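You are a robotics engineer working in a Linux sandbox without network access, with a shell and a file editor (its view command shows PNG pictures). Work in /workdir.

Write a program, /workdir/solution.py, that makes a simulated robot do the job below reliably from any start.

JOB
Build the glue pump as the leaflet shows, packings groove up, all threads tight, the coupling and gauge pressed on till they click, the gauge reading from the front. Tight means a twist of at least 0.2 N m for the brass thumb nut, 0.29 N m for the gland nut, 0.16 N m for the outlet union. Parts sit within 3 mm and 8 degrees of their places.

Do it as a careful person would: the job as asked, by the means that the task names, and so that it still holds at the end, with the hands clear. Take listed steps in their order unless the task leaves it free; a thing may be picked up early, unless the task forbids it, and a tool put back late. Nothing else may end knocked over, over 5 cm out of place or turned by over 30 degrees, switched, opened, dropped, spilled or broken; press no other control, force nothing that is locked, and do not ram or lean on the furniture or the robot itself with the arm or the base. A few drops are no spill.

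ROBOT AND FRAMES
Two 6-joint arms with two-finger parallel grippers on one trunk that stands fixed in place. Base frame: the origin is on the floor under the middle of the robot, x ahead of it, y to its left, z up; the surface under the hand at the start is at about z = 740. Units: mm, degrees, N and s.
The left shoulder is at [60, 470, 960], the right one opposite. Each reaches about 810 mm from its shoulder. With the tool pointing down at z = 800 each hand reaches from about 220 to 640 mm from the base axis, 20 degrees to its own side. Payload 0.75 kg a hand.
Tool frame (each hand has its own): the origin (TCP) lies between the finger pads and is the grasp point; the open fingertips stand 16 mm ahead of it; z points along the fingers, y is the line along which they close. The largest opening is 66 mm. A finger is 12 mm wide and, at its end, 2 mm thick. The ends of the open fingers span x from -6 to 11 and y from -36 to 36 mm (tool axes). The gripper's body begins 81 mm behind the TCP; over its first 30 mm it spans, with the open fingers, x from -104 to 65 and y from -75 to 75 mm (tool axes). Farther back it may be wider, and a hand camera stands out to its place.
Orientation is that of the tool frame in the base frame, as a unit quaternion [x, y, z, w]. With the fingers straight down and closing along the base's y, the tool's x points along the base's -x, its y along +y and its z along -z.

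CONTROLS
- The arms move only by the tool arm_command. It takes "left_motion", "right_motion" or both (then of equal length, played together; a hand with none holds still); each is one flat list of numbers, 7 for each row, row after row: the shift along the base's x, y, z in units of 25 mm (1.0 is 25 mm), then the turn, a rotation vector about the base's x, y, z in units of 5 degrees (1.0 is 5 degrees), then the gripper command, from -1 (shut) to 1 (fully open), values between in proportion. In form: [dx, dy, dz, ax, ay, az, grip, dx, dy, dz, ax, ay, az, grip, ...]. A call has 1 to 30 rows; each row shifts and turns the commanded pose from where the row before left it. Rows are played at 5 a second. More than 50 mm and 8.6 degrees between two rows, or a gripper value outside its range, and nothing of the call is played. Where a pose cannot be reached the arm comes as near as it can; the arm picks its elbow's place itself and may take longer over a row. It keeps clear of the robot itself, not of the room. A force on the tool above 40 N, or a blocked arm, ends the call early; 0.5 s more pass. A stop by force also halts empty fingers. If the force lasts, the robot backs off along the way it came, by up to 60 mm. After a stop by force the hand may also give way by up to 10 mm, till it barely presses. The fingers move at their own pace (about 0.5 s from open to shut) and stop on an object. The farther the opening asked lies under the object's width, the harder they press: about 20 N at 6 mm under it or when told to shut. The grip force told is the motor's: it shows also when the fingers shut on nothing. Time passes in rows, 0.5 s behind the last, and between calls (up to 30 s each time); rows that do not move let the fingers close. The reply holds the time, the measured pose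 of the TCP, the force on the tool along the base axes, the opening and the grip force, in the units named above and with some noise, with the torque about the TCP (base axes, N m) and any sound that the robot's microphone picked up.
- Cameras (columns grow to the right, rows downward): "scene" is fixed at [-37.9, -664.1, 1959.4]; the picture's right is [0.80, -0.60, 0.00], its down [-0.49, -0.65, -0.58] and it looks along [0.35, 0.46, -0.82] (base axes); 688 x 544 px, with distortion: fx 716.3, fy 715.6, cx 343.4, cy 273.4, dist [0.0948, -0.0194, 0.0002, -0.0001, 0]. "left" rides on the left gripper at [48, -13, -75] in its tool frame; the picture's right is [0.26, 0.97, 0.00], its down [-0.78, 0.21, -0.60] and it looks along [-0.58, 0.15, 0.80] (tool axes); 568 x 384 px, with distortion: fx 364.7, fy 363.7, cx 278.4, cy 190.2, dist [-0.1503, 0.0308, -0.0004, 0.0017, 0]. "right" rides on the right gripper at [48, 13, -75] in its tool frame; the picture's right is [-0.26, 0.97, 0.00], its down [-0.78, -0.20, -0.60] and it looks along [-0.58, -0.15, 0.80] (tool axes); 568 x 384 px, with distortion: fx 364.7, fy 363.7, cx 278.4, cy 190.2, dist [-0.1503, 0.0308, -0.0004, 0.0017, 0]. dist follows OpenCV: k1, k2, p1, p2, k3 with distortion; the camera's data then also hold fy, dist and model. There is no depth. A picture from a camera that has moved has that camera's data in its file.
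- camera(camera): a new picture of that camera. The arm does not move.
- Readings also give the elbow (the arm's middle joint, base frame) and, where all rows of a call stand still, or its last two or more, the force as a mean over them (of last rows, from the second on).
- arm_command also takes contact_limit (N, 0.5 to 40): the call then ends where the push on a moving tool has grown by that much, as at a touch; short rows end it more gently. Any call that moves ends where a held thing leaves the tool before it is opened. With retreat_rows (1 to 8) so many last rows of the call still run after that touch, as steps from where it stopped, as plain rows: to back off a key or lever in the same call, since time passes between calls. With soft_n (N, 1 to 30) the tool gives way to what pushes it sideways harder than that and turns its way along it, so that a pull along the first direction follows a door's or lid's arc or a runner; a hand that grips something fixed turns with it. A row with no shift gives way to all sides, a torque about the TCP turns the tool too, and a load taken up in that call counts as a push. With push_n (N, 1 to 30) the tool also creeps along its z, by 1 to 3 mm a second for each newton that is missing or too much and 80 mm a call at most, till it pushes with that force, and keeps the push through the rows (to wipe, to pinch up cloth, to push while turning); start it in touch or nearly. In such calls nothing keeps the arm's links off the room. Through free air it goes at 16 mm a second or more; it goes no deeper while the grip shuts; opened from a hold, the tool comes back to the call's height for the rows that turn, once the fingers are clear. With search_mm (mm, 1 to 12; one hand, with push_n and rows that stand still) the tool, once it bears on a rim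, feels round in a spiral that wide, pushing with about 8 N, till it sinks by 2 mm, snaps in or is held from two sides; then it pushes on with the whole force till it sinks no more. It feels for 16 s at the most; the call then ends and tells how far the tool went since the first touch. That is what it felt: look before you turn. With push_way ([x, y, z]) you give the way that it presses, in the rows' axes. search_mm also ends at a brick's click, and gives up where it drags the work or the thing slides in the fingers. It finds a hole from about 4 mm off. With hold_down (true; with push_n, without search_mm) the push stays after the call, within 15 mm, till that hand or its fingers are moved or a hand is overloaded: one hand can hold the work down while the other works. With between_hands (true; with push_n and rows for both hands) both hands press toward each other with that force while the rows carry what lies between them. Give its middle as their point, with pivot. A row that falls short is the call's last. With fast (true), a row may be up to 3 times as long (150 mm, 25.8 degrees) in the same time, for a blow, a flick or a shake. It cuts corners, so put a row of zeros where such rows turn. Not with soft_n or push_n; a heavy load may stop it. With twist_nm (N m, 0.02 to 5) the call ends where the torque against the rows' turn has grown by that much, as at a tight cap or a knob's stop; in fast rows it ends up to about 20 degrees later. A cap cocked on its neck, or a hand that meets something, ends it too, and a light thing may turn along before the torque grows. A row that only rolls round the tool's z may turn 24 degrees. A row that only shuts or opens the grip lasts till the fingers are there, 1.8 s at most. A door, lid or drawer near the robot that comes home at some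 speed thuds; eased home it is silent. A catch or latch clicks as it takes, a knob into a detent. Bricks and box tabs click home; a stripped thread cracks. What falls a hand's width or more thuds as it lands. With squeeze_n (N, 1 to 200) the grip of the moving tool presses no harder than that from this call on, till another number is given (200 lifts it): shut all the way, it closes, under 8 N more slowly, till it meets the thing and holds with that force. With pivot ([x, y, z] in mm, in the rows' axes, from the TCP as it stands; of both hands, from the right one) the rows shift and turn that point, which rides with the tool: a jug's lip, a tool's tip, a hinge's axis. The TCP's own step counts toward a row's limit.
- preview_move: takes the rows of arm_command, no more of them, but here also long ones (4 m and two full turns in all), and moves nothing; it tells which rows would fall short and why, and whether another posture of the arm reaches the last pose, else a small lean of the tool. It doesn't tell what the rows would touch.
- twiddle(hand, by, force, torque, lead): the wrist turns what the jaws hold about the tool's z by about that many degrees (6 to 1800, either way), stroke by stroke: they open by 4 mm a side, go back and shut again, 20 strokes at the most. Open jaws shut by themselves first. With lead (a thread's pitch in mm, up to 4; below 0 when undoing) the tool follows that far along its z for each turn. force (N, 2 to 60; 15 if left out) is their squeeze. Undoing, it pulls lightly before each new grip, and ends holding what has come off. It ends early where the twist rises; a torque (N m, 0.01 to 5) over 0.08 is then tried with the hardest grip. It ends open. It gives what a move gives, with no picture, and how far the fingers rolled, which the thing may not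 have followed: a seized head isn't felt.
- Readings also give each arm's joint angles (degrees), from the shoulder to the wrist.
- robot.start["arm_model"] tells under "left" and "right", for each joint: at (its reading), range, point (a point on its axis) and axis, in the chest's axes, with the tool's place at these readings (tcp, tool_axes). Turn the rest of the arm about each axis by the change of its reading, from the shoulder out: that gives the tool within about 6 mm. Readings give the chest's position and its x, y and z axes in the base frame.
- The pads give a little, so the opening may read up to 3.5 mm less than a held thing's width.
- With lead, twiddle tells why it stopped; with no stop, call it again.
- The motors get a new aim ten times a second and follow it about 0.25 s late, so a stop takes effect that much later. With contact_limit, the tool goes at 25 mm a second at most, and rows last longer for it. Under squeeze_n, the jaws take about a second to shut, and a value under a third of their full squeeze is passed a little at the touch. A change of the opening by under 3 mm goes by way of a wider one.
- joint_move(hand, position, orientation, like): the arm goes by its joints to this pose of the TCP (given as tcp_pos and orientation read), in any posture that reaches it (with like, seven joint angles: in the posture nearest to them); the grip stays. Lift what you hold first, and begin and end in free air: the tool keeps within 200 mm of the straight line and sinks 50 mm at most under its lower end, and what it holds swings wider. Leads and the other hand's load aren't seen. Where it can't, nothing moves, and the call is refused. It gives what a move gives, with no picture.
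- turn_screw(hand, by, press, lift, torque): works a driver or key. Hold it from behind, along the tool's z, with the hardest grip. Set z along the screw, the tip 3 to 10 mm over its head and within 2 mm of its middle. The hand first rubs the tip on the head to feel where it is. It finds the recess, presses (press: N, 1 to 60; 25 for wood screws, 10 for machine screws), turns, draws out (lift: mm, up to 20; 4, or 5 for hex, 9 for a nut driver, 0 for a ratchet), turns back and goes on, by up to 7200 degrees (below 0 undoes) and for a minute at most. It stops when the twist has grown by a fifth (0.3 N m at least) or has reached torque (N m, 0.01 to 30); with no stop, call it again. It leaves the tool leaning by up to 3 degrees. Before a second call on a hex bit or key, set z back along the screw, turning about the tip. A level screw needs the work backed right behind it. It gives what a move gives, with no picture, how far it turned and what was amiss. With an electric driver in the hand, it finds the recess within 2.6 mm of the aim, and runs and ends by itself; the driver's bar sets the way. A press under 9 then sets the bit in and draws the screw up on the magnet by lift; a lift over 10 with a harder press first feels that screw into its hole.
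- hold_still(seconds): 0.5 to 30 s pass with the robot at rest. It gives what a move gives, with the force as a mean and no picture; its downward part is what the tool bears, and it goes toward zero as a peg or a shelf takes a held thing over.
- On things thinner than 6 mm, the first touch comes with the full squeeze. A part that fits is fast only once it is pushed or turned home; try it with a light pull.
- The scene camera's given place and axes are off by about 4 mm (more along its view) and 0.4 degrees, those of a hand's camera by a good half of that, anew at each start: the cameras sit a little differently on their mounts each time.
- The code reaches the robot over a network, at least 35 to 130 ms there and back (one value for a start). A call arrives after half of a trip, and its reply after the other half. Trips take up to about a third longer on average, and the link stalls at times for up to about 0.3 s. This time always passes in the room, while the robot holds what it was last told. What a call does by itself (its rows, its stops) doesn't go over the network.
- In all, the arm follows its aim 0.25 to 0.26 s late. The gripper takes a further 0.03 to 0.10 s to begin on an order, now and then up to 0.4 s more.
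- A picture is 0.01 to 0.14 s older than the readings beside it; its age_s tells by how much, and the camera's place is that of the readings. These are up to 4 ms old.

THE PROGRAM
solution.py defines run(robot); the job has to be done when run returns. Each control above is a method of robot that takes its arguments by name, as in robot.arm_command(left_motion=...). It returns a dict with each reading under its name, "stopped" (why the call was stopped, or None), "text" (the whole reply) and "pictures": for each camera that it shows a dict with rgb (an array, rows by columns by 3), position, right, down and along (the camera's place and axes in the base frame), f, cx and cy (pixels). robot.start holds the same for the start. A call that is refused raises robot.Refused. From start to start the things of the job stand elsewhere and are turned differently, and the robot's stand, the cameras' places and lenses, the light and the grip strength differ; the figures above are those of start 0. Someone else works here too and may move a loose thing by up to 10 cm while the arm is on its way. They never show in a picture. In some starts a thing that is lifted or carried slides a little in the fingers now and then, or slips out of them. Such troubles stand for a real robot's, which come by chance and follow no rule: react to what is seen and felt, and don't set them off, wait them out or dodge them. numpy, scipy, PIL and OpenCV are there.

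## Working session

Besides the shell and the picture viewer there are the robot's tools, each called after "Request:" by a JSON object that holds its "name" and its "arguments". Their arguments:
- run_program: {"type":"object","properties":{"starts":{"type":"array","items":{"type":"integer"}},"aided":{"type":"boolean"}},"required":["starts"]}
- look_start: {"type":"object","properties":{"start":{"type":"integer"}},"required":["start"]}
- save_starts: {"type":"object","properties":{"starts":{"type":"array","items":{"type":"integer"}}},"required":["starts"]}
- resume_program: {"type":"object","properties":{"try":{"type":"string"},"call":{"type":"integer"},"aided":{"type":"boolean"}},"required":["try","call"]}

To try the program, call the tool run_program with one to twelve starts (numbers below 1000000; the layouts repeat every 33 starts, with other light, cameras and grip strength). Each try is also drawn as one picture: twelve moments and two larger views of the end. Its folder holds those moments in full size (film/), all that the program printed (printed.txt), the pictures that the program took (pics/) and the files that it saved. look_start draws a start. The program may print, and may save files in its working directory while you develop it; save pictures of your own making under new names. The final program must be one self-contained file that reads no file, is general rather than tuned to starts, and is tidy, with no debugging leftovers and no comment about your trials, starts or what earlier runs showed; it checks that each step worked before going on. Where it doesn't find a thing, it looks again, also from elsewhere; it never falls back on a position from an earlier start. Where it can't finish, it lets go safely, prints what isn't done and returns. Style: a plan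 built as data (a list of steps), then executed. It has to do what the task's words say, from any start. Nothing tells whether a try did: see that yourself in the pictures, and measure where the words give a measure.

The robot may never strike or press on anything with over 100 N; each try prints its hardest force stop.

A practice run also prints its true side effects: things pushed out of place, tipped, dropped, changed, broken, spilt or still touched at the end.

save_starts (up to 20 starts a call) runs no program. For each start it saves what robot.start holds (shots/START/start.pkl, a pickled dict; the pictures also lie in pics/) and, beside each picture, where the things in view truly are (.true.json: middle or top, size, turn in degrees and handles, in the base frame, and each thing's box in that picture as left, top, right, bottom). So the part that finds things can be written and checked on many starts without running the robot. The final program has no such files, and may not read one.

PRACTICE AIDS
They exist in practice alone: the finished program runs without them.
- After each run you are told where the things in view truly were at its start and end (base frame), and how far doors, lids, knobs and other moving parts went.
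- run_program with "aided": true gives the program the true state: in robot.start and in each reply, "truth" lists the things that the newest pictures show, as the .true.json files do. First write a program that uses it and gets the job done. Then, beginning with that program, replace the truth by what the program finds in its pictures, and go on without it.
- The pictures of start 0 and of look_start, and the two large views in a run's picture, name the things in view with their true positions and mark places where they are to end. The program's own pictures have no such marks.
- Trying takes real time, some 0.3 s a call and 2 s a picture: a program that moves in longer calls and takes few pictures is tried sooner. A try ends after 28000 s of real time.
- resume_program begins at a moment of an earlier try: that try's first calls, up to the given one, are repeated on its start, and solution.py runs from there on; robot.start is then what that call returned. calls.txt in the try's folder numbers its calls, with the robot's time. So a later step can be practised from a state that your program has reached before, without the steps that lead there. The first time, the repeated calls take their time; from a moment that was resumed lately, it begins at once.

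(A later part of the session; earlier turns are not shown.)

```bash
cd /workdir && cat src/c_sight.py src/d_world.py
```

```text
from b_shapes import *
from scipy import fft, special


# ------------------------------------------------------------------ the pictures

FINGER = np.array([(16, -0.3, 9.2, 0, 2), (-25, -17, 19, 3.5, 18), (-36, -21, 27, 4.5, 23),
                   (-48, -26, 30, 6, 26), (-58, -23, 24, 7, 26.5)])


def sample(picture, pixels):
    grid = pixels.reshape(-1, pixels.shape[-2], 2).astype(np.float32)
    found = cv2.remap(picture, grid, None, cv2.INTER_LINEAR, borderMode=cv2.BORDER_REPLICATE)
    return found.reshape(pixels.shape[:-1] + picture.shape[2:])


def edge_field(picture):
    """Each pixel's edge direction as a doubled angle, of length near 1 on a clear edge."""
    dx, dy = (cv2.Sobel(picture, -1, a, 1 - a, scale=1 / 8) for a in (1, 0))
    xx, yy, xy = (cv2.transform(a * b, np.ones((1, 3))) for a, b in ((dx, dx), (dy, dy), (dx, dy)))
    return np.dstack([xx - yy, 2 * xy]) / (xx + yy + 50)[..., None]


class View:
    """One picture of a hand's camera, and where that camera truly was."""

    def __init__(self, arm, picture):
        self.arm, self.opening, self.rgb = arm, arm.opening, picture["rgb"]
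        self.focus = np.array([picture["f"], picture.get("fy", picture["f"])])
        self.middle, self.lens = np.array([picture["cx"], picture["cy"]]), np.array(picture["dist"], float)
        hand = camera_axes(picture) @ arm.mount[1].T
        self.joints = arm.inverse(picture["position"] - hand @ arm.mount[0], hand, arm.joints)
        self.place()
        self.free = self.beside_fingers()

    def place(self):
        errors, mount = self.arm.errors, self.arm.mount
        self.at, self.hand, self.jacobian = self.arm.truly(self.joints)
        self.eye = self.at + self.hand @ (mount[0] + errors[6:9])
        self.axes = self.hand @ turn(errors[9:12]) @ mount[1]

    @property
    def picture(self):
        return cv2.GaussianBlur(self.rgb.astype(np.float32), (0, 0), 0.7)

    def pixels(self, points):
        local = (points - self.eye) @ self.axes
        x, y = (np.clip(local[..., k] / np.maximum(local[..., 2], 1), -1.5, 1.5) for k in (0, 1))
        (k1, k2, p1, p2, k3), r = self.lens, x * x + y * y
        gain = 1 + r * (k1 + r * (k2 + r * k3)) + 2 * (p1 * y + p2 * x)
        return np.stack([x * gain + p2 * r, y * gain + p1 * r], -1) * self.focus + self.middle

    def beside_fingers(self):
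        free = np.zeros(self.rgb.shape[:2], np.uint8)
        free[1:-1, 1:-1] = 1
        for side in -1, 1:
            for pair in zip(FINGER, FINGER[1:]):
                corners = np.array([(x, side * (self.opening / 2 + y), row[0])
                                    for row in pair for x in row[1:3] for y in row[3:]])
                hull = cv2.convexHull(self.pixels(self.at + corners @ self.hand.T).astype(np.int32))
                cv2.fillConvexPoly(free, hull, 0)
        return cv2.erode(free, cv2.getStructuringElement(cv2.MORPH_ELLIPSE, (11, 11)))

    def shows(self, pixels):
        return sample(self.free, pixels) > 0

    def edges(self, body, others=(), spacing=3.0):
        """The body's visible edge points, their pixels, the normals there, and the visible share."""
        step = spacing * norm(body.mark() - self.eye) / self.focus[0]
        points, tangents = body.kind.outline((self.eye - body.base) @ body.axes, step)
        points, tangents = body.base + points @ body.axes.T, tangents @ body.axes.T
        pixels = self.pixels(points)
        along = self.pixels(points + 0.1 * tangents) - pixels
        normals = along[:, ::-1] * [-1, 1] / (norm(along, axis=1)[:, None] + 1e-9)
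        keep = self.shows(pixels)
        for other in others:
            keep[keep] = ~other.blocks(points[keep] + 0.004 * (self.eye - points[keep]), self.eye)
        return points[keep], pixels[keep], normals[keep], keep.mean()

    def search(self, field, body, others, reach):
        """The shift of the body, across the line of sight, that lays its edges on the picture's."""
        _, pixels, normals, _ = self.edges(body, others, 4.0)
        if len(pixels) < 8:
            return 0.0, np.zeros(3)
        depth = (body.mark() - self.eye) @ self.axes[:, 2]
        reach = int(reach * self.focus[0] / depth) + 2
        steps = np.arange(-reach, reach + 1, 1 + reach // 16)
        shifts = np.stack(np.meshgrid(steps, steps), -1).reshape(-1, 2)
        doubled = np.c_[normals[:, 0] ** 2 - normals[:, 1] ** 2, 2 * normals.prod(1)]
        scores = (sample(field, pixels + shifts[:, None]) * doubled).sum(2).mean(1)
        best = np.argmax(scores - 0.03 * (norm(shifts, axis=1) / reach) ** 2)
        level = np.eye(3)[:2]
        rates = self.pixels(body.mark() + level) - self.pixels(body.mark())
        return scores[best], np.linalg.lstsq(rates.T, shifts[best], rcond=None)[0] @ level

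    def nearest_edges(self, picture, pixels, normals, width):
        """How far along each normal the picture's edge lies, and how clear it is."""
        offsets = np.arange(-width - 1.5, width + 1.51, 0.5)
        across, along = pixels[:, None] + offsets[:, None] * normals[:, None], normals[:, None, ::-1] * [1, -1]
        profile = sum(sample(picture, across + k * along) for k in (-1, 0, 1)) / 3
        slope, offsets = norm(profile[:, 2:] - profile[:, :-2], axis=2), offsets[2:-2]
        before, here, after = slope[:, :-2], slope[:, 1:-1], slope[:, 2:]
        merit = (here >= before) * (here > after) * np.sqrt(here) * np.exp(-(offsets / width) ** 2)
        best = np.arange(len(merit)), merit.argmax(1)
        before, here, after, found = before[best], here[best], after[best], merit[best] > 0
        miss = offsets[best[1]] + found * 0.25 * (before - after) / np.minimum(before - 2 * here + after, -1e-6)
        return miss, found * here ** 2 / (here ** 2 + 64)

    def fit(self, guess, others=(), reach=0.0, doubt=(5, 5, 0.01, 0.01, 0.01, 3), frame=np.eye(3)):
        """The pose near guess that the picture shows. doubt: mm along and degrees about frame's axes."""
        picture, body = self.picture, Body(guess.kind, guess.base, guess.axes)
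        if reach:
            body.base += self.search(cv2.GaussianBlur(edge_field(picture), (0, 0), 1), body, others, reach)[1]
        prior, moved = np.diag(np.r_[doubt[:3], np.radians(doubt[3:])] ** -2.0), np.zeros(6)
        for width in 3.5, 2.5, 2.0, 1.5, 1.5:
            points, pixels, normals, body.shown = self.edges(body, others)
            if len(points) < 12:
                body.support = 0.0
                return body
            miss, clear = self.nearest_edges(picture, pixels, normals, width)
            rates = np.stack([((self.pixels(points + 0.01 * way) - pixels) * normals).sum(1) for way in np.eye(3)], 1)
            mark = body.mark()
            rates = 100 * np.c_[rates @ frame, cross(points - mark, rates) @ frame]
            step = np.zeros(6)
            for _ in range(3):
                weights = clear / (1 + ((miss - rates @ step) / (0.4 * width)) ** 2) / 4
                step = np.linalg.solve((rates.T * weights) @ rates + prior, (rates.T * weights) @ miss - prior @ moved)
            moved += step
            rotation = turn(np.degrees(frame @ step[3:]))
            body.axes, body.base = rotation @ body.axes, mark + frame @ step[:3] + rotation @ (body.base - mark)
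            body.support = np.mean(clear * np.exp(-(miss - rates @ step) ** 2))
        return body

    def table_colour(self):
        """The table is the bluest large surface in a picture."""
        colours = cv2.blur(self.rgb, (5, 5))[::4, ::4][self.free[::4, ::4] > 0]
        colours = colours[colours[:, 1] > 55]
        if len(colours) < 100:
            return np.array([130, 150, 165])
        blueness = tint_of(colours) @ [-1, 1] - abs(tint_of(colours).sum(1) + 0.07) / 2
        return np.median(colours[abs(blueness - np.percentile(blueness, 85)) < 0.05], 0)

    def turned_to_fit(self, body):
        """How well each heading, in steps of one degree, lays the body's edges on the picture's."""
        points, tangents = body.kind.outline(UP * 1e4, 4.0)
        spins = np.array([spin(angle).T for angle in range(360)])
        pixels = self.pixels(body.base + points @ spins)
        x, y = np.moveaxis(self.pixels(body.base + (points + 0.1 * tangents) @ spins) - pixels, -1, 0)
        field = sample(cv2.GaussianBlur(edge_field(self.picture), (0, 0), 1.5), pixels)
        agreement = (field[..., 0] * (y * y - x * x) - field[..., 1] * 2 * x * y) / (x * x + y * y + 1e-9)
        return ((agreement - 0.1) * self.shows(pixels)).mean(1)

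    def needle(self, gauge):
        """How red the dial is along each heading, in steps of one degree."""
        spokes = np.array([spin(angle)[:, 0] for angle in range(360)])[:, None] * np.arange(6, 15, 0.5)[:, None]
        pixels = self.pixels(gauge.mark() + spokes)
        red = tint_of(sample(self.picture, pixels))[..., 0]
        return ndimage.gaussian_filter1d(((red - np.median(red)) * self.shows(pixels)).mean(1), 2, mode="wrap")

    def candidates(self, kinds):
        """Places on the table where a round top face of these kinds seems to lie."""
        height, size = self.eye[2] - TABLE, 600
        scale, nadir = height / 300, self.eye[:2]
        ahead = self.axes[:2, 2] / max(-self.axes[2, 2], 0.5)
        corner = nadir + ahead * height * 0.8 - size / 2 * scale
        grid = np.dstack([*np.meshgrid(np.arange(size), np.arange(size), indexing="ij")]) * scale + corner
        pixels = self.pixels(np.dstack([grid, np.full((size, size), TABLE)]))
        flat, free = sample(self.picture, pixels), self.shows(pixels)
        kx, ky = np.meshgrid(fft.fftfreq(size), fft.rfftfreq(size), indexing="ij")
        k, angle = (2 * np.pi * np.hypot(kx, ky) + 1e-6).astype(np.float32), np.arctan2(ky, kx).astype(np.float32)
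        field, soft = edge_field(flat) * free[..., None], np.exp(-0.3 * k * k)
        edges = soft * (fft.rfft2(field[..., 1]) * np.sin(2 * angle) - fft.rfft2(field[..., 0]) * np.cos(2 * angle))
        tints = {name: soft * fft.rfft2(like * free) for name, like in likeness(flat, self.table_colour()).items()}
        for kind in kinds:
            z, inner, outer = kind.face
            grow = height / (height - z)
            radii = [r * grow / scale * k for r in (inner, outer) if r]
            rings = fft.irfft2(edges * sum(special.j0(x) - 2 * special.j1(x) / x for x in radii)) / len(radii)
            tint = fft.irfft2(tints[kind.colour] * special.j0((inner + outer) / 2 * grow / scale * k))
            around = fft.irfft2(tints[kind.ground[0]] * special.j0(kind.ground[1] * grow / scale * k))
            score = rings * (0.15 + 0.85 * tint) * np.clip(around / (0.85 if kind.ball else 0.6) + 0.1, 0, 1)
            peaks = np.argwhere((score == cv2.dilate(score, np.ones((15, 15)))) & (score > 0.22))
            for peak in sorted(peaks, key=lambda at: -score[tuple(at)])[:LOOSE.get(kind, 1) + 3]:
                yield score[tuple(peak)], Body(kind, [*nadir + (grid[tuple(peak)] - nadir) / grow, TABLE])


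def tint_of(rgb):
    """Redness and blueness against green, which do not change with the brightness."""
    logs = np.log(np.asarray(rgb, np.float32) + 8)
    return logs[..., [0, 2]] - logs[..., 1:2]


def likeness(rgb, table):
    """How much each pixel looks like each of the materials."""
    red, blue = np.moveaxis(tint_of(rgb) - tint_of(table), -1, 0)
    light = rgb[..., 1] / np.float32(table[1])
    glare = np.clip((rgb.min(-1) - 205) / 30, 0, 1)

    def within(value, low, high, soft=0.06):
        return np.clip(np.minimum(value - low, high - value) / soft + 0.5, 0, 1)

    return {"table": within(red, -0.13, 0.08, 0.04) * within(blue, -0.07, 0.1, 0.04) * within(light, 0.5, 9),
            "black": within(light, -1, 0.55) * within(blue, -0.15, 0.2),
            "bright": within(light / (cv2.medianBlur(rgb[..., 1].astype(np.uint8), 31) + 1.0) * table[1], 1.08, 9, 0.15)
            * within(blue, -0.3, 0.1),
            "steel": within(red, -0.2, 0.24) * within(blue, -0.2, 0.15),
            "white": np.maximum(within(red - blue, 0.09, 0.42) * within(blue, -0.24, 0.03), glare),
            "brass": np.maximum(within(red, 0.1, 0.55) * within(blue, -1.4, -0.2), 0.7 * glare),
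            "orange": within(red, 0.5, 1.3) * within(blue, -1.5, -0.33),
            "red": within(red, 0.7, 3) * within(blue, -0.35, 0.3),
            "blue": within(red, -2, -0.25) * within(blue, 0.15, 1),
            "green": within(red, -0.8, -0.04) * within(blue, -0.6, -0.16)}
from c_sight import *
from scipy.optimize import linear_sum_assignment


# ------------------------------------------------------------------ the table

class Sighting:
    """Where one picture showed a part, kept in the camera's frame so that calibration can move it."""

    def __init__(self, view, body, merit, landmark=None):
        self.view, self.kind, self.merit, self.landmark = view, body.kind, merit, landmark
        self.local = (body.mark() - view.eye) @ view.axes

    def ray(self):
        return self.view.axes @ self.local

    def place(self):
        ray = self.ray()
        return self.view.eye + ray * (TABLE + self.kind.mark[2] - self.view.eye[2]) / ray[2] - self.kind.mark


def calibrate(arms, sightings, tolerance):
    """Fits the arms' joint and camera errors, and the landmarks' places, to the sightings."""
    landmarks = list({id(s.landmark): s.landmark for s in sightings}.values())
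    prior = np.tile(np.array([0.6, 0.6, 0.6, 2, 2, 2, 1.5, 1.5, 1.5, 0.3, 0.3, 0.3, 5, 1.5, 1.5]), 2) ** -2
    for _ in range(3):
        normal = np.diag(np.r_[prior, np.full(2 * len(landmarks), 1e-4)])
        pull = np.r_[-prior * np.concatenate([arm.errors for arm in arms]), np.zeros(2 * len(landmarks))]
        for sighting in sightings:
            view, ray = sighting.view, sighting.ray()
            depth, lever = norm(ray), view.eye + ray - view.at
            sight = np.outer(ray, ray) / depth ** 2
            whiten = (np.eye(3) - sight) / (0.1 + depth / 1200) + sight / (depth * (0.01 + depth / 1500 / sighting.kind.face[2]))
            miss = whiten @ (sighting.landmark.mark() - view.eye - ray)
            rates, first, own = np.zeros((3, len(pull))), 15 * arms.index(view.arm), 30 + 2 * landmarks.index(sighting.landmark)
            rates[:, first:first + 15] = np.c_[np.radians(view.jacobian[:3] + cross(view.jacobian[3:].T, lever).T),
                                               view.hand, np.radians(cross(view.hand.T, ray).T), np.eye(3)]
            rates[:, own:own + 2] = -np.eye(3)[:, :2]
            rates, weight = whiten @ rates, 1 / (1 + miss @ miss / tolerance ** 2)
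            normal += weight * rates.T @ rates
            pull += weight * rates.T @ miss
            sighting.miss = miss
        step = np.linalg.solve(normal, pull)
        for arm, change in zip(arms, step[:30].reshape(2, 15)):
            arm.errors += change
        for landmark, change in zip(landmarks, step[30:].reshape(-1, 2)):
            landmark.base[:2] += change
        for view in {s.view for s in sightings}:
            view.place()
    return normal


def gather(sightings, radius):
    """Gives the sightings of one part a common landmark; returns those seen more than once."""
    kept, left = [], [(s, s.place()) for s in sightings]
    while left:
        groups = [[(s, p) for s, p in left if s.kind is seed.kind and norm(p - at) < radius] for seed, at in left]
        group = max(groups, key=lambda members: sum(s.merit for s, _ in members))
        if len(group) < 2:
            break
        landmark = Body(group[0][0].kind, np.median([p for _, p in group], 0))
        for sighting, _ in group:
            sighting.landmark = landmark
            kept.append(sighting)
        left = [(s, p) for s, p in left if not any(s is member for member, _ in group)]
    return kept


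def sightings_in(view, kinds):
    """All that looks like one of these kinds of part, the likeliest first."""
    found = []
    for score, guess in view.candidates(kinds):
        core = guess.kind.pieces[0][0] if guess.kind.pieces else guess.kind
        body = view.fit(Body(core, guess.base), reach=2, doubt=(5, 5, 4, 1, 1, 1))
        if score * body.support > 0.1:
            found.append(Sighting(view, Body(guess.kind, body.base, body.axes), score * body.support))
    found.sort(key=lambda s: -s.merit * (0.3 if s.kind.ball else 1))
    kept = []
    for sighting in found:
        ray = sighting.ray() / norm(sighting.ray())
        rivals = [other for other in kept if norm(cross(ray, other.ray())) < 0.8 * other.kind.face[2] + 5]
        if all(other.kind.ball or (sighting.merit > 0.7 * other.merit and not sighting.kind.ball) for other in rivals):
            kept.append(sighting)
    return kept


def name_parts(sightings, kinds):
    """One place for each of the kinds listed, so that the sightings agree best with them."""
    spots = []
    for sighting in sorted(sightings, key=lambda s: -s.merit):
        near = [spot for spot in spots if norm(spot[0].place() - sighting.place()) < 12]
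        near[0].append(sighting) if near else spots.append([sighting])
    merits = np.array([[sum(s.merit for s in spot if s.kind is kind) for kind in kinds] for spot in spots])
    parts = []
    for row, column in zip(*linear_sum_assignment(np.sqrt(merits.reshape(-1, len(kinds))), maximize=True)):
        if merits[row, column] > 0.17:
            own = [s for s in spots[row] if s.kind is kinds[column]]
            parts.append(Body(kinds[column], np.average([s.place() for s in own], 0, [s.merit ** 3 for s in own])))
    return parts


class World:
    """What is known of the table: the parts, the wall, the leaflet and the arms' errors."""

    CELL = 5.0
    GRID = np.dstack([*np.mgrid[150:900:CELL, -650:850:CELL], np.full((150, 300), TABLE)])

    def __init__(self, arms):
        self.arms, self.parts, self.anchors = arms, [], []
        self.bare = np.zeros(self.GRID.shape[:2], bool)

    def take_stock(self, views, sightings):
        """Calibrates the arms on the survey's pictures and lists the parts that they show."""
        clear = [s for s in sightings if s.merit > 0.25 and not s.kind.ball]
        for radius, tolerance in (30, 15), (20, 6), (10, 3), (5, 2):
            calibrate(self.arms, gather(clear, radius), tolerance)
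        kinds = [FOOT] + [kind for kind, count in LOOSE.items() for _ in range(count)]
        tall = [part for part in name_parts(sightings, kinds) if part.kind.height > 40]
        for part in tall:
            self.find_heading(part, views)
        sightings = [s for s in sightings if not s.kind.ball or not any(
            part.blocks(s.place() + s.kind.mark + np.eye(3) * 2, s.view.eye).any() for part in tall)]
        self.parts = name_parts(sightings, kinds)
        for part in self.parts:
            self.find_heading(part, views)
        self.anchors = []
        for part in self.parts:
            for kind, at in part.kind.pieces or [(part.kind, (0, 0, 0))]:
                landmark = Body(kind, part.point(*at)) if part.kind.pieces else part
                for view in views:
                    self.anchor(view, landmark, [other for other in self.parts if other is not part])
        calibrate(self.arms, self.anchors, 2)
        for part in self.parts:
            if part.kind.pieces:
                self.refit(part, views)
        self.map_table(views)

    def anchor(self, view, landmark, others):
        """Adds what the view shows of a landmark to the calibration."""
        mark = landmark.mark()
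        if not landmark.kind.ball and norm(mark - view.eye) < 480 and view.shows(view.pixels(mark[None]))[0]:
            others = [other for other in others if norm(other.base - landmark.base) < other.kind.radius + other.kind.height + 30]
            body = view.fit(landmark, others, doubt=(2, 2, 3, 0.2, 0.2, 1))
            if body.support > 0.45 and body.shown > 0.7:
                self.anchors.append(Sighting(view, body, body.support, landmark))

    @staticmethod
    def find_heading(part, views):
        near = [view for view in views if norm(part.mark() - view.eye) < 480] or views
        if part.kind is GAUGE:
            part.axes = spin(np.argmax(sum(view.needle(part) for view in near)) - NEEDLE)
        elif part.kind.pieces:
            part.axes = spin(np.argmax(sum(view.turned_to_fit(part) for view in near)))

    @staticmethod
    def refit(part, views):
        fits = [view.fit(part, reach=2) for view in views if norm(part.mark() - view.eye) < 480]
        best = max(fits + [part], key=lambda fit: fit.support * fit.shown)
        part.base, part.axes = best.base, best.axes

    def map_table(self, views):
        """Finds the bare table, and from it the wall at its end and the leaflet."""
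        x, y = self.GRID[..., 0], self.GRID[..., 1]
        surely = (x > 380) & (y > -400) & (y < 580) & ((x < 570) | (abs(y - 50) > 280))
        for view in views:
            pixels = view.pixels(self.GRID)
            seen = view.shows(pixels) & (norm(self.GRID - view.eye, axis=2) < 520)
            colours = sample(cv2.blur(view.rgb, (3, 3)), pixels)
            table = seen & (likeness(colours, view.table_colour())["table"] > 0.5) & (colours.min(2) < 235)
            if (seen & surely).sum() > 500 and table[seen & surely].mean() > 0.4:
                self.bare |= ndimage.binary_opening(table, iterations=2)
        ends = (y[0] > 560) & (self.bare[(x[:, 0] > 350) & (x[:, 0] < 750)].mean(0) < 0.25)
        self.wall = y[0][ends].min(initial=850) - self.CELL
        taken = ~self.bare
        for part in self.parts:
            for at, radius, _ in columns(part):
                taken &= norm(self.GRID[..., :2] - at, axis=2) > radius + 12
        leaflet = ndimage.binary_opening(taken & (x > 530) & (y > -300) & (y < 400), iterations=5)
        leaflet = leaflet.astype(np.uint8)
        if leaflet.any():
            cv2.fillConvexPoly(leaflet, cv2.convexHull(cv2.findNonZero(leaflet)), 1)
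        self.from_leaflet = (ndimage.distance_transform_edt(1 - leaflet) - ndimage.distance_transform_edt(leaflet)) * self.CELL
        self.from_clutter = (ndimage.distance_transform_edt(~ndimage.binary_opening(taken, iterations=2)) - 0.5) * self.CELL

    def distances(self, field, points):
        return ndimage.map_coordinates(field, ((points[:, :2] - self.GRID[0, 0, :2]) / self.CELL).T, order=1, mode="nearest")

    def crowding(self, points, pillars):
        """A penalty for these points of a hand coming near the pillars, other clutter, the wall or the leaflet."""
        height = points[:, 2] - TABLE
        gaps = [np.maximum(self.distances(self.from_clutter, points), height - 13).min() + 4]
        x, y, radius, top = pillars[norm(pillars[:, :2] - points[0, :2], axis=1) < 170].T[:, :, None]
        low = points[points[:, 2] < top.max(initial=0) + 4].T
        gaps.append(np.maximum(np.hypot(low[0] - x, low[1] - y) - radius, 2 * (low[2] - top)).min(initial=99))
        leaflet = self.distances(self.from_leaflet, points) + np.minimum(height / 5, 15)
        far = min((self.wall - points[:, 1]).min(), leaflet.min())
        return max(8 - min(gaps), 0) ** 2 * 1.5 + max(35 - far, 0) ** 2 / 10


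def columns(body):
    """Upright cylinders (middle, radius, top) that together hold the body."""
    found = {}
    for x, y, r0, z0, r1, z1 in body.kind.cones:
        for r, z in (r0, z0), (r1, z1):
            found[x, y, r] = max(z, found.get((x, y, r), 0))
    if len(body.kind.lines):
        found.update({(x, y, 27): 20 for x in np.linspace(-100, 100, 7) for y in (-27, 11, 49)})
    if body.kind is CASTING:
        found.update({(0.65 * x, 0.65 * y, 10): 19 for x, y, _ in CORNERS})
    return [(body.point(x, y, z)[:2], r, body.point(x, y, z)[2]) for (x, y, r), z in found.items()
            if not any(key[:2] == (x, y) and key[2] > r and top >= z for key, top in found.items())]


def hand_points(opening):
    """Points over the hand's surface, in the tool's frame."""
    stations = np.array([[np.interp(-z, -FINGER[:, 0], column) for column in FINGER.T] for z in np.arange(16, -78, -6)])
    points = [(x, side * (opening / 2 + y), z) for z, x0, x1, *ys in stations for x in np.linspace(x0, x1, 4)
              for y in ys for side in (-1, 1)]
    for x0, x1, half, z0, z1 in ((-20, 20, 76, -100, -77), (42, 66, 25, -93, -72), (-115, -22, 28, -140, -92),
                                 (-35, 35, 35, -220, -100)):
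        points += [(x, y, z) for x in np.linspace(x0, x1, 7) for y in np.linspace(-half, half, 9) for z in (z0, z1)]
    return np.array(points)
```

```bash
cd /workdir && cat src/e_hands.py; cat dev/ov.py dev/sheet.py; ls runs
```

```text
from d_world import *


# ------------------------------------------------------------------ looking, picking and placing

SURVEY = [(460, 140, 990, -75, 15), (425, 205, 1010, -110, -20), (275, 210, 1005, -75, -15), (270, 110, 1000, -15, -15),
          (290, 390, 1025, -20, -20), (325, 405, 955, 75, -10), (500, 400, 990, 70, -15), (385, 460, 1000, 25, -10),
          (510, 480, 1000, -45, -15), (520, 310, 1005, -15, 15)]
PARK = (310, 420, 1040, -15, 0)
TIPS = 16.0
BEARINGS = np.arange(0, 360, 12)
LEANS = (0, -12, 8, 15, 22, 29, 36, 43)
OPEN_HAND = hand_points(WIDEST)


def into_body(arm, joints):
    """How far the hand would reach into the room that the robot keeps free round its own body."""
    position, axes, _ = arm.forward(joints)
    x, y, z = (position + OPEN_HAND @ axes.T).T
    return np.minimum(183 - x, np.where(abs(abs(y) - 470) < 130, 940, 840) - z).max()


class Grip:
    """How a part is held: its width there, and the fingertips' height above its underside."""

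    def __init__(self, width, height, spare=14.0, squeeze=200, x=3.5):
        self.width, self.height, self.open, self.squeeze, self.x = width, height, min(width + spare, WIDEST), squeeze, x

    def tool_at(self, base, axes):
        """Where the tool stands with the lowest corner of its tips at the grip's height."""
        corner = 4.7 * abs(axes[2, 0])
        return base + (self.height + min(corner, 1.5)) * UP - axes @ [self.x, 0, TIPS]


GRIPS = {SEAT: Grip(30, 8.5), LARGE_BALL: Grip(19, 6), CAGE: Grip(37, 22), CYLINDER: Grip(44.6, 65),
         GASKET: Grip(55, 2, squeeze=4), PISTON: Grip(12, 80), CASTING: Grip(36, 26), NUT: Grip(27, 6.5, x=2),
         RING: Grip(26, 2), BLUE: Grip(26, 2), WHITE: Grip(26, 2), GLAND: Grip(46, 9, x=2), COUPLING: Grip(22, 8),
         SMALL_BALL: Grip(14, 4), UNION: Grip(30, 16, x=2), GAUGE: Grip(43, 18)}


class Hands:
    """The two arms at the table."""

    def __init__(self, robot):
        self.robot = robot
        self.arms = [Arm(robot, "left"), Arm(robot, "right")]
        self.world = World(self.arms)
        self.parked = set()

    def look(self, arm):
        return View(arm, self.robot.camera(camera=arm.name)["pictures"][arm.name])

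    @staticmethod
    def listed_pose(arm, x, y, z, bearing, lean):
        side = np.sign(arm.shoulder[1])
        return np.array([x, side * y, z], float), hand_axes(side * bearing, lean)

    def survey(self):
        views = []
        self.arms[1].go(self.arms[1].swing(*self.listed_pose(self.arms[1], *PARK)))
        for arm in self.arms:
            for pose in SURVEY:
                arm.go(arm.swing(*self.listed_pose(arm, *pose)), rest=2)
                views.append(self.look(arm))
            arm.go(arm.swing(*self.listed_pose(arm, *PARK)))
        self.parked = set(self.arms)
        self.world.take_stock(views, [s for view in views for s in sightings_in(view, [*LOOSE, FOOT])])

    def bodies(self, but=None):
        return [body for body in self.world.parts if body is not but]

    def travel(self, arm, position, axes, hang=0.0, step=30.0):
        """Goes up, over all that stands on the table, clear of wall and leaflet, and down."""
        for other in self.arms:
            if other is not arm and other not in self.parked:
                self.parked.add(other)
                self.carry(other, *self.listed_pose(other, *PARK))
        self.parked.discard(arm)
        self.carry(arm, position, axes, hang, step)

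    def carry(self, arm, position, axes, hang=0.0, step=30.0):
        at, turned = arm.pose()
        height = max(body.base[2] + body.kind.height for body in self.bodies()) + TIPS + hang + 25
        if at[2] < height - 10:
            arm.go(arm.line(arm.within_reach(np.r_[at[:2], height], turned), turned, step), rest=0)
        limits = np.array([450, self.world.wall - 150])
        first = arm.within_reach(np.r_[np.minimum(at[:2], limits), max(height, at[2])], turned)
        last = arm.within_reach(np.r_[np.minimum(position[:2], limits), max(height, position[2])], axes)
        path = arm.line(first, turned, 40) if norm(first[:2] - arm.pose()[0][:2]) > 5 else [arm.joints]
        path += arm.swing(last, axes, path[-1])
        path += arm.line(arm.within_reach(np.r_[position[:2], last[2]], axes), axes, 40, path[-1])
        arm.go(path, rest=0)
        arm.go(arm.line(position, axes), rest=2)

    def awkwardness(self, arm, lean, body, opening, bodies, rise=45.0):
        """For each bearing, counted from the body's heading, what speaks against holding it there; 100 is too much."""
        grip, points, costs = GRIPS[body.kind], hand_points(opening), np.full(len(BEARINGS), 1000.0)
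        pillars = np.array([(*at, radius, top) for other in bodies for at, radius, top in columns(other)
                            if norm(at - body.base[:2]) > 4])
        joints = None
        for index, bearing in enumerate(BEARINGS + heading(body.axes[:, 0])):
            axes = hand_axes(bearing, lean)
            position = grip.tool_at(body.base, axes)
            wrist = position - WRIST * axes[:, 2] - arm.shoulder
            stretch = max(norm(wrist), norm(wrist + rise * UP))
            if stretch < REACH + 8 and norm(wrist[:2]) > 130:
                try:
                    joints = arm.solve(position, axes)
                except Trouble:
                    continue
                margin = np.minimum(joints - arm.limits[:, 0], arm.limits[:, 1] - joints)
                costs[index] = (max(stretch - 530, 0) ** 2 / 150 + (np.maximum(25 - margin, 0) ** 2).sum() / 4
                                + max(28 - joints[4], 0) ** 2 / 3 + max(into_body(arm, joints) + 6, 0) ** 2
                                + abs(joints[5]) / 50 + abs(joints[3]) / 10
                                + self.world.crowding(position + points @ axes.T, pillars))
        return costs

    @staticmethod
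    def best_leg(kind, take, put):
        """The cheapest pair of bearings that leaves the part turned as wanted: (cost, to take, to put)."""
        total = take[:, None] + put + 1e4 * ((BEARINGS[:, None] - BEARINGS) % (kind.period or 12) != 0)
        first, second = np.unravel_index(total.argmin(), total.shape)
        return total.min(), BEARINGS[first], BEARINGS[second]

    def plan_move(self, part, goal, lean_cost=0.6):
        """How to bring the part to goal, or first to a free spot: (arm, axes to take, axes to put, where)."""
        grip, bodies = GRIPS[part.kind], self.bodies(part)
        ways = [(arm, lean) for arm in self.arms for lean in LEANS]
        put = {way: self.awkwardness(*way, goal, grip.width + 9, bodies) + lean_cost * abs(way[1]) for way in ways}
        take = {way: self.awkwardness(*way, part, grip.open, bodies) + 0.1 * abs(way[1]) for way in ways}
        cost, way, where = min(((self.best_leg(part.kind, take[way], put[way]), way, goal) for way in ways), key=lambda x: x[0])
        giver, taker = min(ways, key=lambda way: take[way].min()), min(ways, key=lambda way: put[way].min())
        least = cost[0] - 25
        if take[giver].min() + put[taker].min() < least:
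            for spot in self.free_spots(part, giver, taker):
                down, up = (self.awkwardness(*way, spot, grip.open, bodies) for way in (giver, taker))
                for steps in range(len(BEARINGS) if part.kind.period else 1):
                    first = self.best_leg(part.kind, take[giver], np.roll(down, -steps))
                    total = first[0] + self.best_leg(part.kind, np.roll(up, -steps), put[taker])[0]
                    if total < least:
                        least, cost, way, where = total, first, giver, Body(part.kind, spot.base, spin(BEARINGS[steps]))
        note("plan", kind=part.kind.name, arm=way[0].name, lean=way[1], cost=cost, relay=None if where is goal else where.base, least=least)
        if cost[0] > 400:
            raise Trouble(f"no hand can move the {part.kind.name} to its place")
        return (way[0], hand_axes(heading(part.axes[:, 0]) + cost[1], way[1]),
                hand_axes(heading(where.axes[:, 0]) + cost[2], way[1]), where)

    def free_spots(self, part, *ways):
        """A few places on the bare table, well within the reach of the arms."""
        spots = self.world.GRID[::4, ::4].reshape(-1, 3)
        room = np.minimum(self.world.distances(self.world.from_clutter, spots), spots[:, 0] - 230)
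        for body in self.bodies():
            for at, radius, top in columns(body):
                room = np.minimum(room, norm(spots[:, :2] - at, axis=1) - radius - min(top - TABLE, 90) / 3)
        costs = np.maximum(part.kind.radius + 35 - room, 0) ** 2 / 5 + 1e4 * (room < part.kind.radius + 12)
        for arm, lean in ways:
            reach = norm((spots - arm.shoulder)[:, :2], axis=1) - WRIST * np.sin(np.radians(abs(lean)))
            costs += np.maximum(reach - 500, 0) ** 2 / 150
        for _ in range(3):
            spot = spots[costs.argmin()]
            if costs.min() < 1e4:
                yield Body(part.kind, spot)
            costs += 1e4 * (norm(spots - spot, axis=1) < 50)

    def look_at(self, arm, body, position, axes, hang=0.0, ahead=22.0, over=55.0):
        """Goes to a pose above position from which the body's top shows well between the fingers."""
        above = np.r_[position[:2], max(position[2] + 40, body.base[2] + body.kind.height + over + hang)]
        above = arm.within_reach(above + axes[:, 0] * [1, 1, 0] * (ahead - 70 * axes[2, 0]), axes)
        while into_body(arm, arm.solve(above, axes)) > -4:
            above += [2, 0, 3]
        self.travel(arm, above, axes, hang)
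        return self.look(arm)

    def search_for(self, part):
        """Looks for a part that is no longer where it was, from several sides."""
        arm = min(self.arms, key=lambda arm: norm(part.base - arm.shoulder))
        arm.grip, outward = WIDEST, heading(part.base - arm.shoulder)
        for swerve, back, height in (0, 70, 960), (-70, 110, 990), (70, 110, 990), (0, 190, 1010), (0, 0, 1000):
            axes = hand_axes(outward + swerve, -12)
            position = np.r_[np.clip(part.base[:2] + back * axes[:2, 0], [250, -600], [500, self.world.wall - 140]), height]
            self.travel(arm, arm.within_reach(position, axes), axes)
            view = self.look(arm)
            found = [s for s in sightings_in(view, [*LOOSE, FOOT]) if s.kind is part.kind and s.merit > 0.2
                     and not any(other.blocks(s.place()[None] + s.kind.mark - UP, view.eye)[0]
                                 or norm(other.base - s.place()) < 15 for other in self.bodies(part))]
            note("search", view, *[Body(s.kind, s.place()) for s in found], merits=[round(s.merit, 2) for s in found])
            if found:
                part.base = max(found, key=lambda s: s.merit).place()
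                self.world.find_heading(part, [view])
                return
        raise Trouble(f"the {part.kind.name} was not found")

    def lower(self, arm, point, goal, axes, gap):
        """Brings a point of the tool down onto goal: first to gap above it, and from there straight down."""
        arm.go(arm.line(goal + gap * UP - axes @ point, axes, 15))
        arm.trim(point, goal, 0.8)
        for short in 2.0, 0.0:
            position, turned = arm.pose()
            sink = (goal - position - turned @ point)[2] + short
            if sink < -0.4:
                arm.lift(sink, 8)

    def fetch(self, part, goal, **options):
        """Takes the part so that it can be put at goal: (arm, its pose in the tool's frame, axes to put it)."""
        grip = GRIPS[part.kind]
        for _ in range(6):
            arm, axes, put_axes, where = self.plan_move(part, goal, **options)
            arm.grip = WIDEST
            view = self.look_at(arm, part, grip.tool_at(part.base, axes), axes, ahead=max(22, part.kind.radius))
            seen = view.fit(part, reach=8)
            if part.kind is GAUGE:
                self.world.find_heading(seen, [view])
            note("pick", view, seen, moved=seen.base - part.base, yaw=heading(seen.axes[:, 0]))
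            if seen.support < 0.35:
                self.search_for(part)
                continue
            turned = wrap(heading(seen.axes[:, 0]) - heading(part.axes[:, 0]))
            part.base, part.axes = seen.base, seen.axes
            if abs(turned) > 12:
                continue
            held = self.pick(arm, part, spin(turned) @ axes)
            if where is goal:
                return arm, held, put_axes
            self.set_down(arm, held, where, put_axes)
            part.base, part.axes = where.base, where.axes
            self.world.parts.append(part)
        raise Trouble(f"the {part.kind.name} could not be picked up")

    def pick(self, arm, part, axes):
        """Takes the part, and returns its pose in the tool's frame."""
        grip = GRIPS[part.kind]
        arm.grip = grip.open
        self.lower(arm, np.zeros(3), grip.tool_at(part.base, axes), axes, part.kind.height - grip.height + 7)
        position, turned = arm.pose()
        arm.set_grip(0, squeeze_n=grip.squeeze)
        note("grip", opening=arm.opening, force=arm.reply[arm.name + "_finger_force"], miss=position - grip.tool_at(part.base, axes))
        self.world.parts.remove(part)
        return Body(part.kind, (part.base - position) @ turned * [1, 0, 1], turned.T @ part.axes)

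    def set_down(self, arm, held, where, axes):
        grip = GRIPS[held.kind]
        self.travel(arm, where.base + 25 * UP - axes @ held.base, axes, grip.height)
        self.lower(arm, held.base, where.base, axes, 8)
        arm.set_grip(grip.open)
        arm.lift(held.kind.height - grip.height + 15, learn=False)

    @staticmethod
    def in_world(held, position, axes):
        return Body(held.kind, position + axes @ held.base, axes @ held.axes)

    def see_held(self, view, held):
        """The held part's pose in the tool's frame, as the picture shows it."""
        if held.kind.ball:
            return held
        seen = view.fit(self.in_world(held, view.at, view.hand), reach=3, doubt=(2, 1.5, 1, 1, 3, 3), frame=view.hand)
        found = Body(held.kind, (seen.base - view.at) @ view.hand, view.hand.T @ seen.axes)
        note("held", view, seen, moved=found.base - held.base, tilt=turn_between(held.axes, found.axes))
        return found
import sys,glob,cv2; sys.path[:0]=['/workdir/dev']
from sheet import sheet
d=glob.glob(f'/workdir/runs/{sys.argv[1]}*')[0]; fs=[f'{d}/ov/{i:03d}.jpg' for i in eval(sys.argv[2])]
ims=[i for i in map(cv2.imread,fs) if i is not None]; c=int(sys.argv[3]); sheet(ims,c,'/workdir/tmp/a.jpg',float(sys.argv[4]) if len(sys.argv)>4 else min(1,1700/c/852))
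import sys,pickle,cv2,numpy as np
def sheet(ims,cols,out,scale=1,tags=None):
    L=[]
    for i,im in enumerate(ims):
        im=cv2.resize(np.ascontiguousarray(im),None,fx=scale,fy=scale,interpolation=cv2.INTER_CUBIC if scale>1 else cv2.INTER_AREA)
        if tags: cv2.putText(im,str(tags[i]),(4,16),0,0.55,(0,255,255),1)
        L.append(im)
    H=max(i.shape[0] for i in L);W=max(i.shape[1] for i in L)
    L=[cv2.copyMakeBorder(i,0,H-i.shape[0],0,W-i.shape[1],0) for i in L]
    while len(L)%cols: L.append(L[0]*0)
    cv2.imwrite(out,np.vstack([np.hstack(L[i:i+cols]) for i in range(0,len(L),cols)]))
if __name__=='__main__':
    log=pickle.load(open(sys.argv[1]+'/log.pkl','rb'))
    idx=eval(sys.argv[2]); cols=int(sys.argv[3]); sc=float(sys.argv[4])
    idx=[i for i in idx if i<len(log)]
    sheet([log[i]['pic']['rgb'][::-1,::-1,::-1] if log[i]['hand']!='scene' else log[i]['pic']['rgb'][:,:,::-1] for i in idx],cols,'/workdir/tmp/a.jpg',sc,[f"{i} {log[i]['tag']}" for i in idx])
002_start1
004_start0
005_start0
006_start0
007_start0
008_start0
009_start0
010_start0
011_start0
012_start0
013_start1
013_start5
013_start7
014_start14
014_start16
014_start19
014_start25
014_start26
014_start28
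014_start3
014_start32
014_start5
014_start9
015_start19
016_start19
017_start19
018_start19
```

Request:
{"name": "resume_program", "arguments": {"try": "018_start19", "call": 94, "aided": true}}

```text
start 19: the program ran to its end; ended at 288 s after 101 calls; force stops 0; side effects: none; picture: runs/019_start19/film.png
truly, at the start (base frame, mm): pump foot middle [397.0, 100.0, 800.0], turned -91.0 degrees; ceramic valve seat middle [217.0, 198.0, 748.0], turned -48.0 degrees; large steel ball middle [413.0, 657.0, 749.0], turned -103.0 degrees; brass ball cage middle [277.0, 220.0, 757.0], turned 3.0 degrees; pump cylinder middle [348.0, 336.0, 778.0], turned -75.0 degrees; orange gasket middle [452.0, 314.0, 744.0], turned 13.0 degrees; pump piston middle [291.0, 506.0, 790.0], turned 47.0 degrees; top casting middle [507.0, 471.0, 761.0], turned 124.0 degrees; support ring middle [539.0, -250.0, 744.0], turned -77.0 degrees; blue packing middle [403.0, -132.0, 744.0], turned -72.0 degrees; white packing middle [277.0, -245.0, 744.0], turned -116.0 degrees; blue packing middle [341.0, -83.0, 744.0], turned -111.0 degrees; small steel ball middle [490.0, 175.0, 747.0], turned 104.0 degrees; brass thumb nut middle [247.0, -18.0, 747.0], turned -84.0 degrees; brass thumb nut middle [241.0, -141.0, 747.0], turned 16.0 degrees; brass thumb nut middle [297.0, -32.0, 747.0], turned 164.0 degrees
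truly, at the end (base frame, mm): pump foot middle [397.0, 100.0, 800.0], turned -91.0 degrees; large steel ball middle [384.0, 100.0, 780.0], turned -82.0 degrees; brass ball cage middle [384.0, 99.0, 785.0], turned 0.0 degrees; pump cylinder middle [428.0, 144.0, 785.0], turned -29.0 degrees; orange gasket middle [381.0, 207.0, 767.0], turned -92.0 degrees; pump piston middle [383.0, 101.0, 852.0], turned -8.0 degrees; support ring middle [539.0, -250.0, 744.0], turned -77.0 degrees; blue packing middle [403.0, -132.0, 744.0], turned -72.0 degrees; white packing middle [277.0, -245.0, 744.0], turned -116.0 degrees; blue packing middle [341.0, -83.0, 744.0], turned -111.0 degrees; small steel ball middle [490.0, 175.0, 747.0], turned 104.0 degrees; brass thumb nut middle [247.0, -18.0, 747.0], turned -84.0 degrees; brass thumb nut middle [241.0, -141.0, 747.0], turned 16.0 degrees; brass thumb nut middle [297.0, -32.0, 747.0], turned 164.0 degrees; gland nut middle [472.0, -102.0, 751.0], turned -66.0 degrees; red rod coupling middle [208.0, -257.0, 753.0], turned -64.0 degrees
```

```bash
cd /workdir && cat runs/019_start19/notes.txt; python3 dev/ov.py 019 "range(1,20)" 4
```

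```text
94 plan  kind=ball cage arm=left lean=0 cost=(np.float64(6.457549303661096), np.int64(312), np.int64(60)) relay=None least=-18.54
98 pick [ball cage [273.8 218.8 740.0] s0.02 v1.00] moved=[ 1.3 -2.2  0.0] yaw=0.00 #1
102 search [ball cage [210.9 210.0 740.0] s0.00 v0.00] merits=[np.float64(0.25)] #2
102 plan  kind=ball cage arm=left lean=-12 cost=(np.float64(12.065879547540867), np.int64(0), np.int64(84)) relay=None least=-12.93
105 pick [ball cage [210.4 209.7 740.0] s0.62 v1.00] moved=[-0.5 -0.3 -0.0] yaw=-0.00 #3
110 grip  opening=36.50 force=20.50 miss=[-0.2  1.9 -0.2]
114 held [ball cage [378.1 104.1 817.0] s0.79 v0.78] moved=[-0.3  0.3  0.6] tilt=[ 0.5 -0.6  1.0] #4
114 target [pump [380.3 103.0 740.0] s0.42 v0.53] [ball cage [378.1 104.1 817.0] s0.00 v0.00] df=[-0.3 -0.3 -0.0] #5
115 above  d=[-1.1 -0.3 25.6] F=[ 2.3 -3.4  4.4] T=[0.29, 0.15, -0.04] op=36.30 stop=None
116 trim  d=[ 0.1  0.1 23.4] F=[ 1.0 -2.0  2.6] T=[0.19, 0.25, -0.04] op=36.30 stop=None
117 down  d=[-1.1  1.0  1.4] F=[ 5.3 -4.6  9.5] T=[0.51, 0.29, -0.07] op=36.30 stop=None
118 push  d=[-0.7  0.7  0.6] F=[ 4.3 -4.1 18.6] T=[0.07, 0.12, -0.04] op=36.50 stop=None
123 after [ball cage [379.3 103.7 767.8] s0.62 v1.00] d=[-1.0  0.7  1.3] truth=[('ceramic v', [384.0, 101.0, 768.0], 0, -46.0), ('large ste', [384.0, 101.0, 780.0], 29, -85.0), ('brass bal', [383.0, 101.0, 785.0], 0, 0.0)] #6
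123 checkpoint ball_cage  
123 plan  kind=cylinder arm=left lean=0 cost=(np.float64(0.21753183033420864), np.int64(336), np.int64(48)) relay=None least=-24.78
127 pick [cylinder [343.2 338.7 740.0] s0.47 v1.00] moved=[ 0.6  0.5 -0.0] yaw=-0.00 #7
131 grip  opening=43.30 force=21.70 miss=[ 0.1 -0.7 -0.1]
135 held [cylinder [368.0 112.2 827.1] s0.49 v0.82] moved=[-0.9  0.8  1.6] tilt=[ 0.2 -0.5  0.0] #8
135 target [pump [380.6 103.0 740.0] s0.48 v0.23] [cylinder [368.0 112.2 827.1] s0.00 v0.00] df=[ 0.3 -0.0 -0.0] #9
136 above  d=[-1.3  0.3 44.1] F=[-12.8  16.2  -1.4] T=[0.15, 0.25, -0.01] op=43.30 stop=None
140 trim  d=[ 1.1 -0.5 43.3] F=[ 0.5 -0.9  0.1] T=[0.02, -0.08, 0.01] op=43.30 stop=None
141 down  d=[-0.6  1.8 -0.9] F=[ 2.1 -2.6  4.6] T=[0.24, 0.13, -0.02] op=43.30 stop=None
142 push  d=[-0.2  0.5 -2.4] F=[ 2.7 -3.2 11.3] T=[-0.14, -0.18, -0.05] op=43.30 stop=None
147 after [cylinder [381.0 103.0 757.8] s0.56 v1.00] d=[ 0.4  0.0 -2.2] truth=[('large ste', [384.0, 101.0, 780.0], 29, -85.0), ('brass bal', [383.0, 101.0, 785.0], 0, 0.0), ('pump cyli', [384.0, 100.0, 798.0], 0, -94.0)] #10
147 checkpoint cylinder  
147 plan  kind=gasket arm=left lean=0 cost=(np.float64(4.533437468237037), np.int64(300), np.int64(60)) relay=None least=-20.47
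150 pick [gasket [447.3 317.7 740.0] s0.71 v1.00] moved=[ 0.4  1.1 -0.0] yaw=-0.00 #11
154 grip  opening=28.70 force=4.10 miss=[ 1.1 -1.0  0.1]
158 held [gasket [364.7 110.5 863.2] s0.16 v0.69] moved=[ 1.1 -0.9  0.3] tilt=[-0.1 -0.5 -0.0] #12
158 target [pump [380.2 103.2 740.0] s0.44 v0.56] [gasket [364.7 110.5 863.2] s0.00 v0.00] df=[-0.4  0.3 -0.0] #13
159 above  d=[-0.3 -0.3 18.0] F=[-14.0  15.3   1.4] T=[0.14, 0.06, 0.02] op=28.70 stop=None
163 trim  d=[ 0.9  0.5 18.0] F=[-6.5  7.2  1.6] T=[-0.19, -0.27, -0.03] op=28.70 stop=None
164 down  d=[ 1.2 -1.1  7.8] F=[ 3.5 -5.6 18.0] T=[0.51, 0.33, 0.08] op=29.10 stop=None
165 push  d=[ 0.6 -1.4  5.7] F=[ 1.5 -1.2 23.8] T=[-0.09, 0.04, 0.03] op=28.10 stop=None
170 after [gasket [381.4 105.7 821.5] s0.22 v0.41] d=[1.2 2.4 0.0] truth=[('ceramic v', [385.0, 100.0, 768.0], 0, -46.0), ('large ste', [385.0, 100.0, 780.0], 29, -85.0), ('brass bal', [385.0, 99.0, 785.0], 0, 0.0)] #14
170 checkpoint gasket  
170 plan  kind=piston arm=left lean=0 cost=(np.float64(0.2380776890828048), np.int64(12), np.int64(48)) relay=None least=-24.76
174 pick [piston [284.9 507.8 740.0] s0.68 v1.00] moved=[ 0.3  0.5 -0.0] yaw=0.00 #15
179 grip  opening=11.20 force=20.90 miss=[-1.1  0.0  0.4]
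183 held [piston [368.8 112.8 861.5] s0.75 v0.82] moved=[-1.2  0.3  0.1] tilt=[ 0.5 -0.9  0.1] #16
183 target [pump [380.7 103.1 740.0] s0.36 v0.38] [piston [368.8 112.8 861.5] s0.00 v0.00] df=[ 0.5 -0.2 -0.0] #17
184 above  d=[-0.5 -0.4 38.3] F=[-13.3  14.9  -3.3] T=[0.19, 0.25, 0.03] op=11.20 stop=None
188 trim  d=[ 0.7 -0.1 38.4] F=[-10.6  10.9  -2.3] T=[-0.16, -0.24, 0.0] op=11.20 stop=None
189 down  d=[-0.9 -0.2  0.4] F=[ 7.0 -8.8 11.5] T=[0.42, 0.19, -0.02] op=11.20 stop=None
190 push  d=[-1.1 -0.3 -1.1] F=[ 7.5 -9.6 20.0] T=[0.32, 0.23, 0.03] op=11.20 stop=None
195 after [piston [378.8 103.4 801.5] s0.71 v0.61] d=[-1.9  0.3  0.5] truth=[('large ste', [384.0, 100.0, 780.0], 28, -82.0), ('brass bal', [384.0, 99.0, 785.0], 0, 0.0), ('pump pist', [383.0, 101.0, 852.0], 0, -8.0)] #18
195 checkpoint piston  [ WARN:0@0.047] global loadsave.cpp:275 findDecoder imread_('/workdir/runs/019_start19/ov/019.jpg'): can't open/read file: check file path/integrity
```

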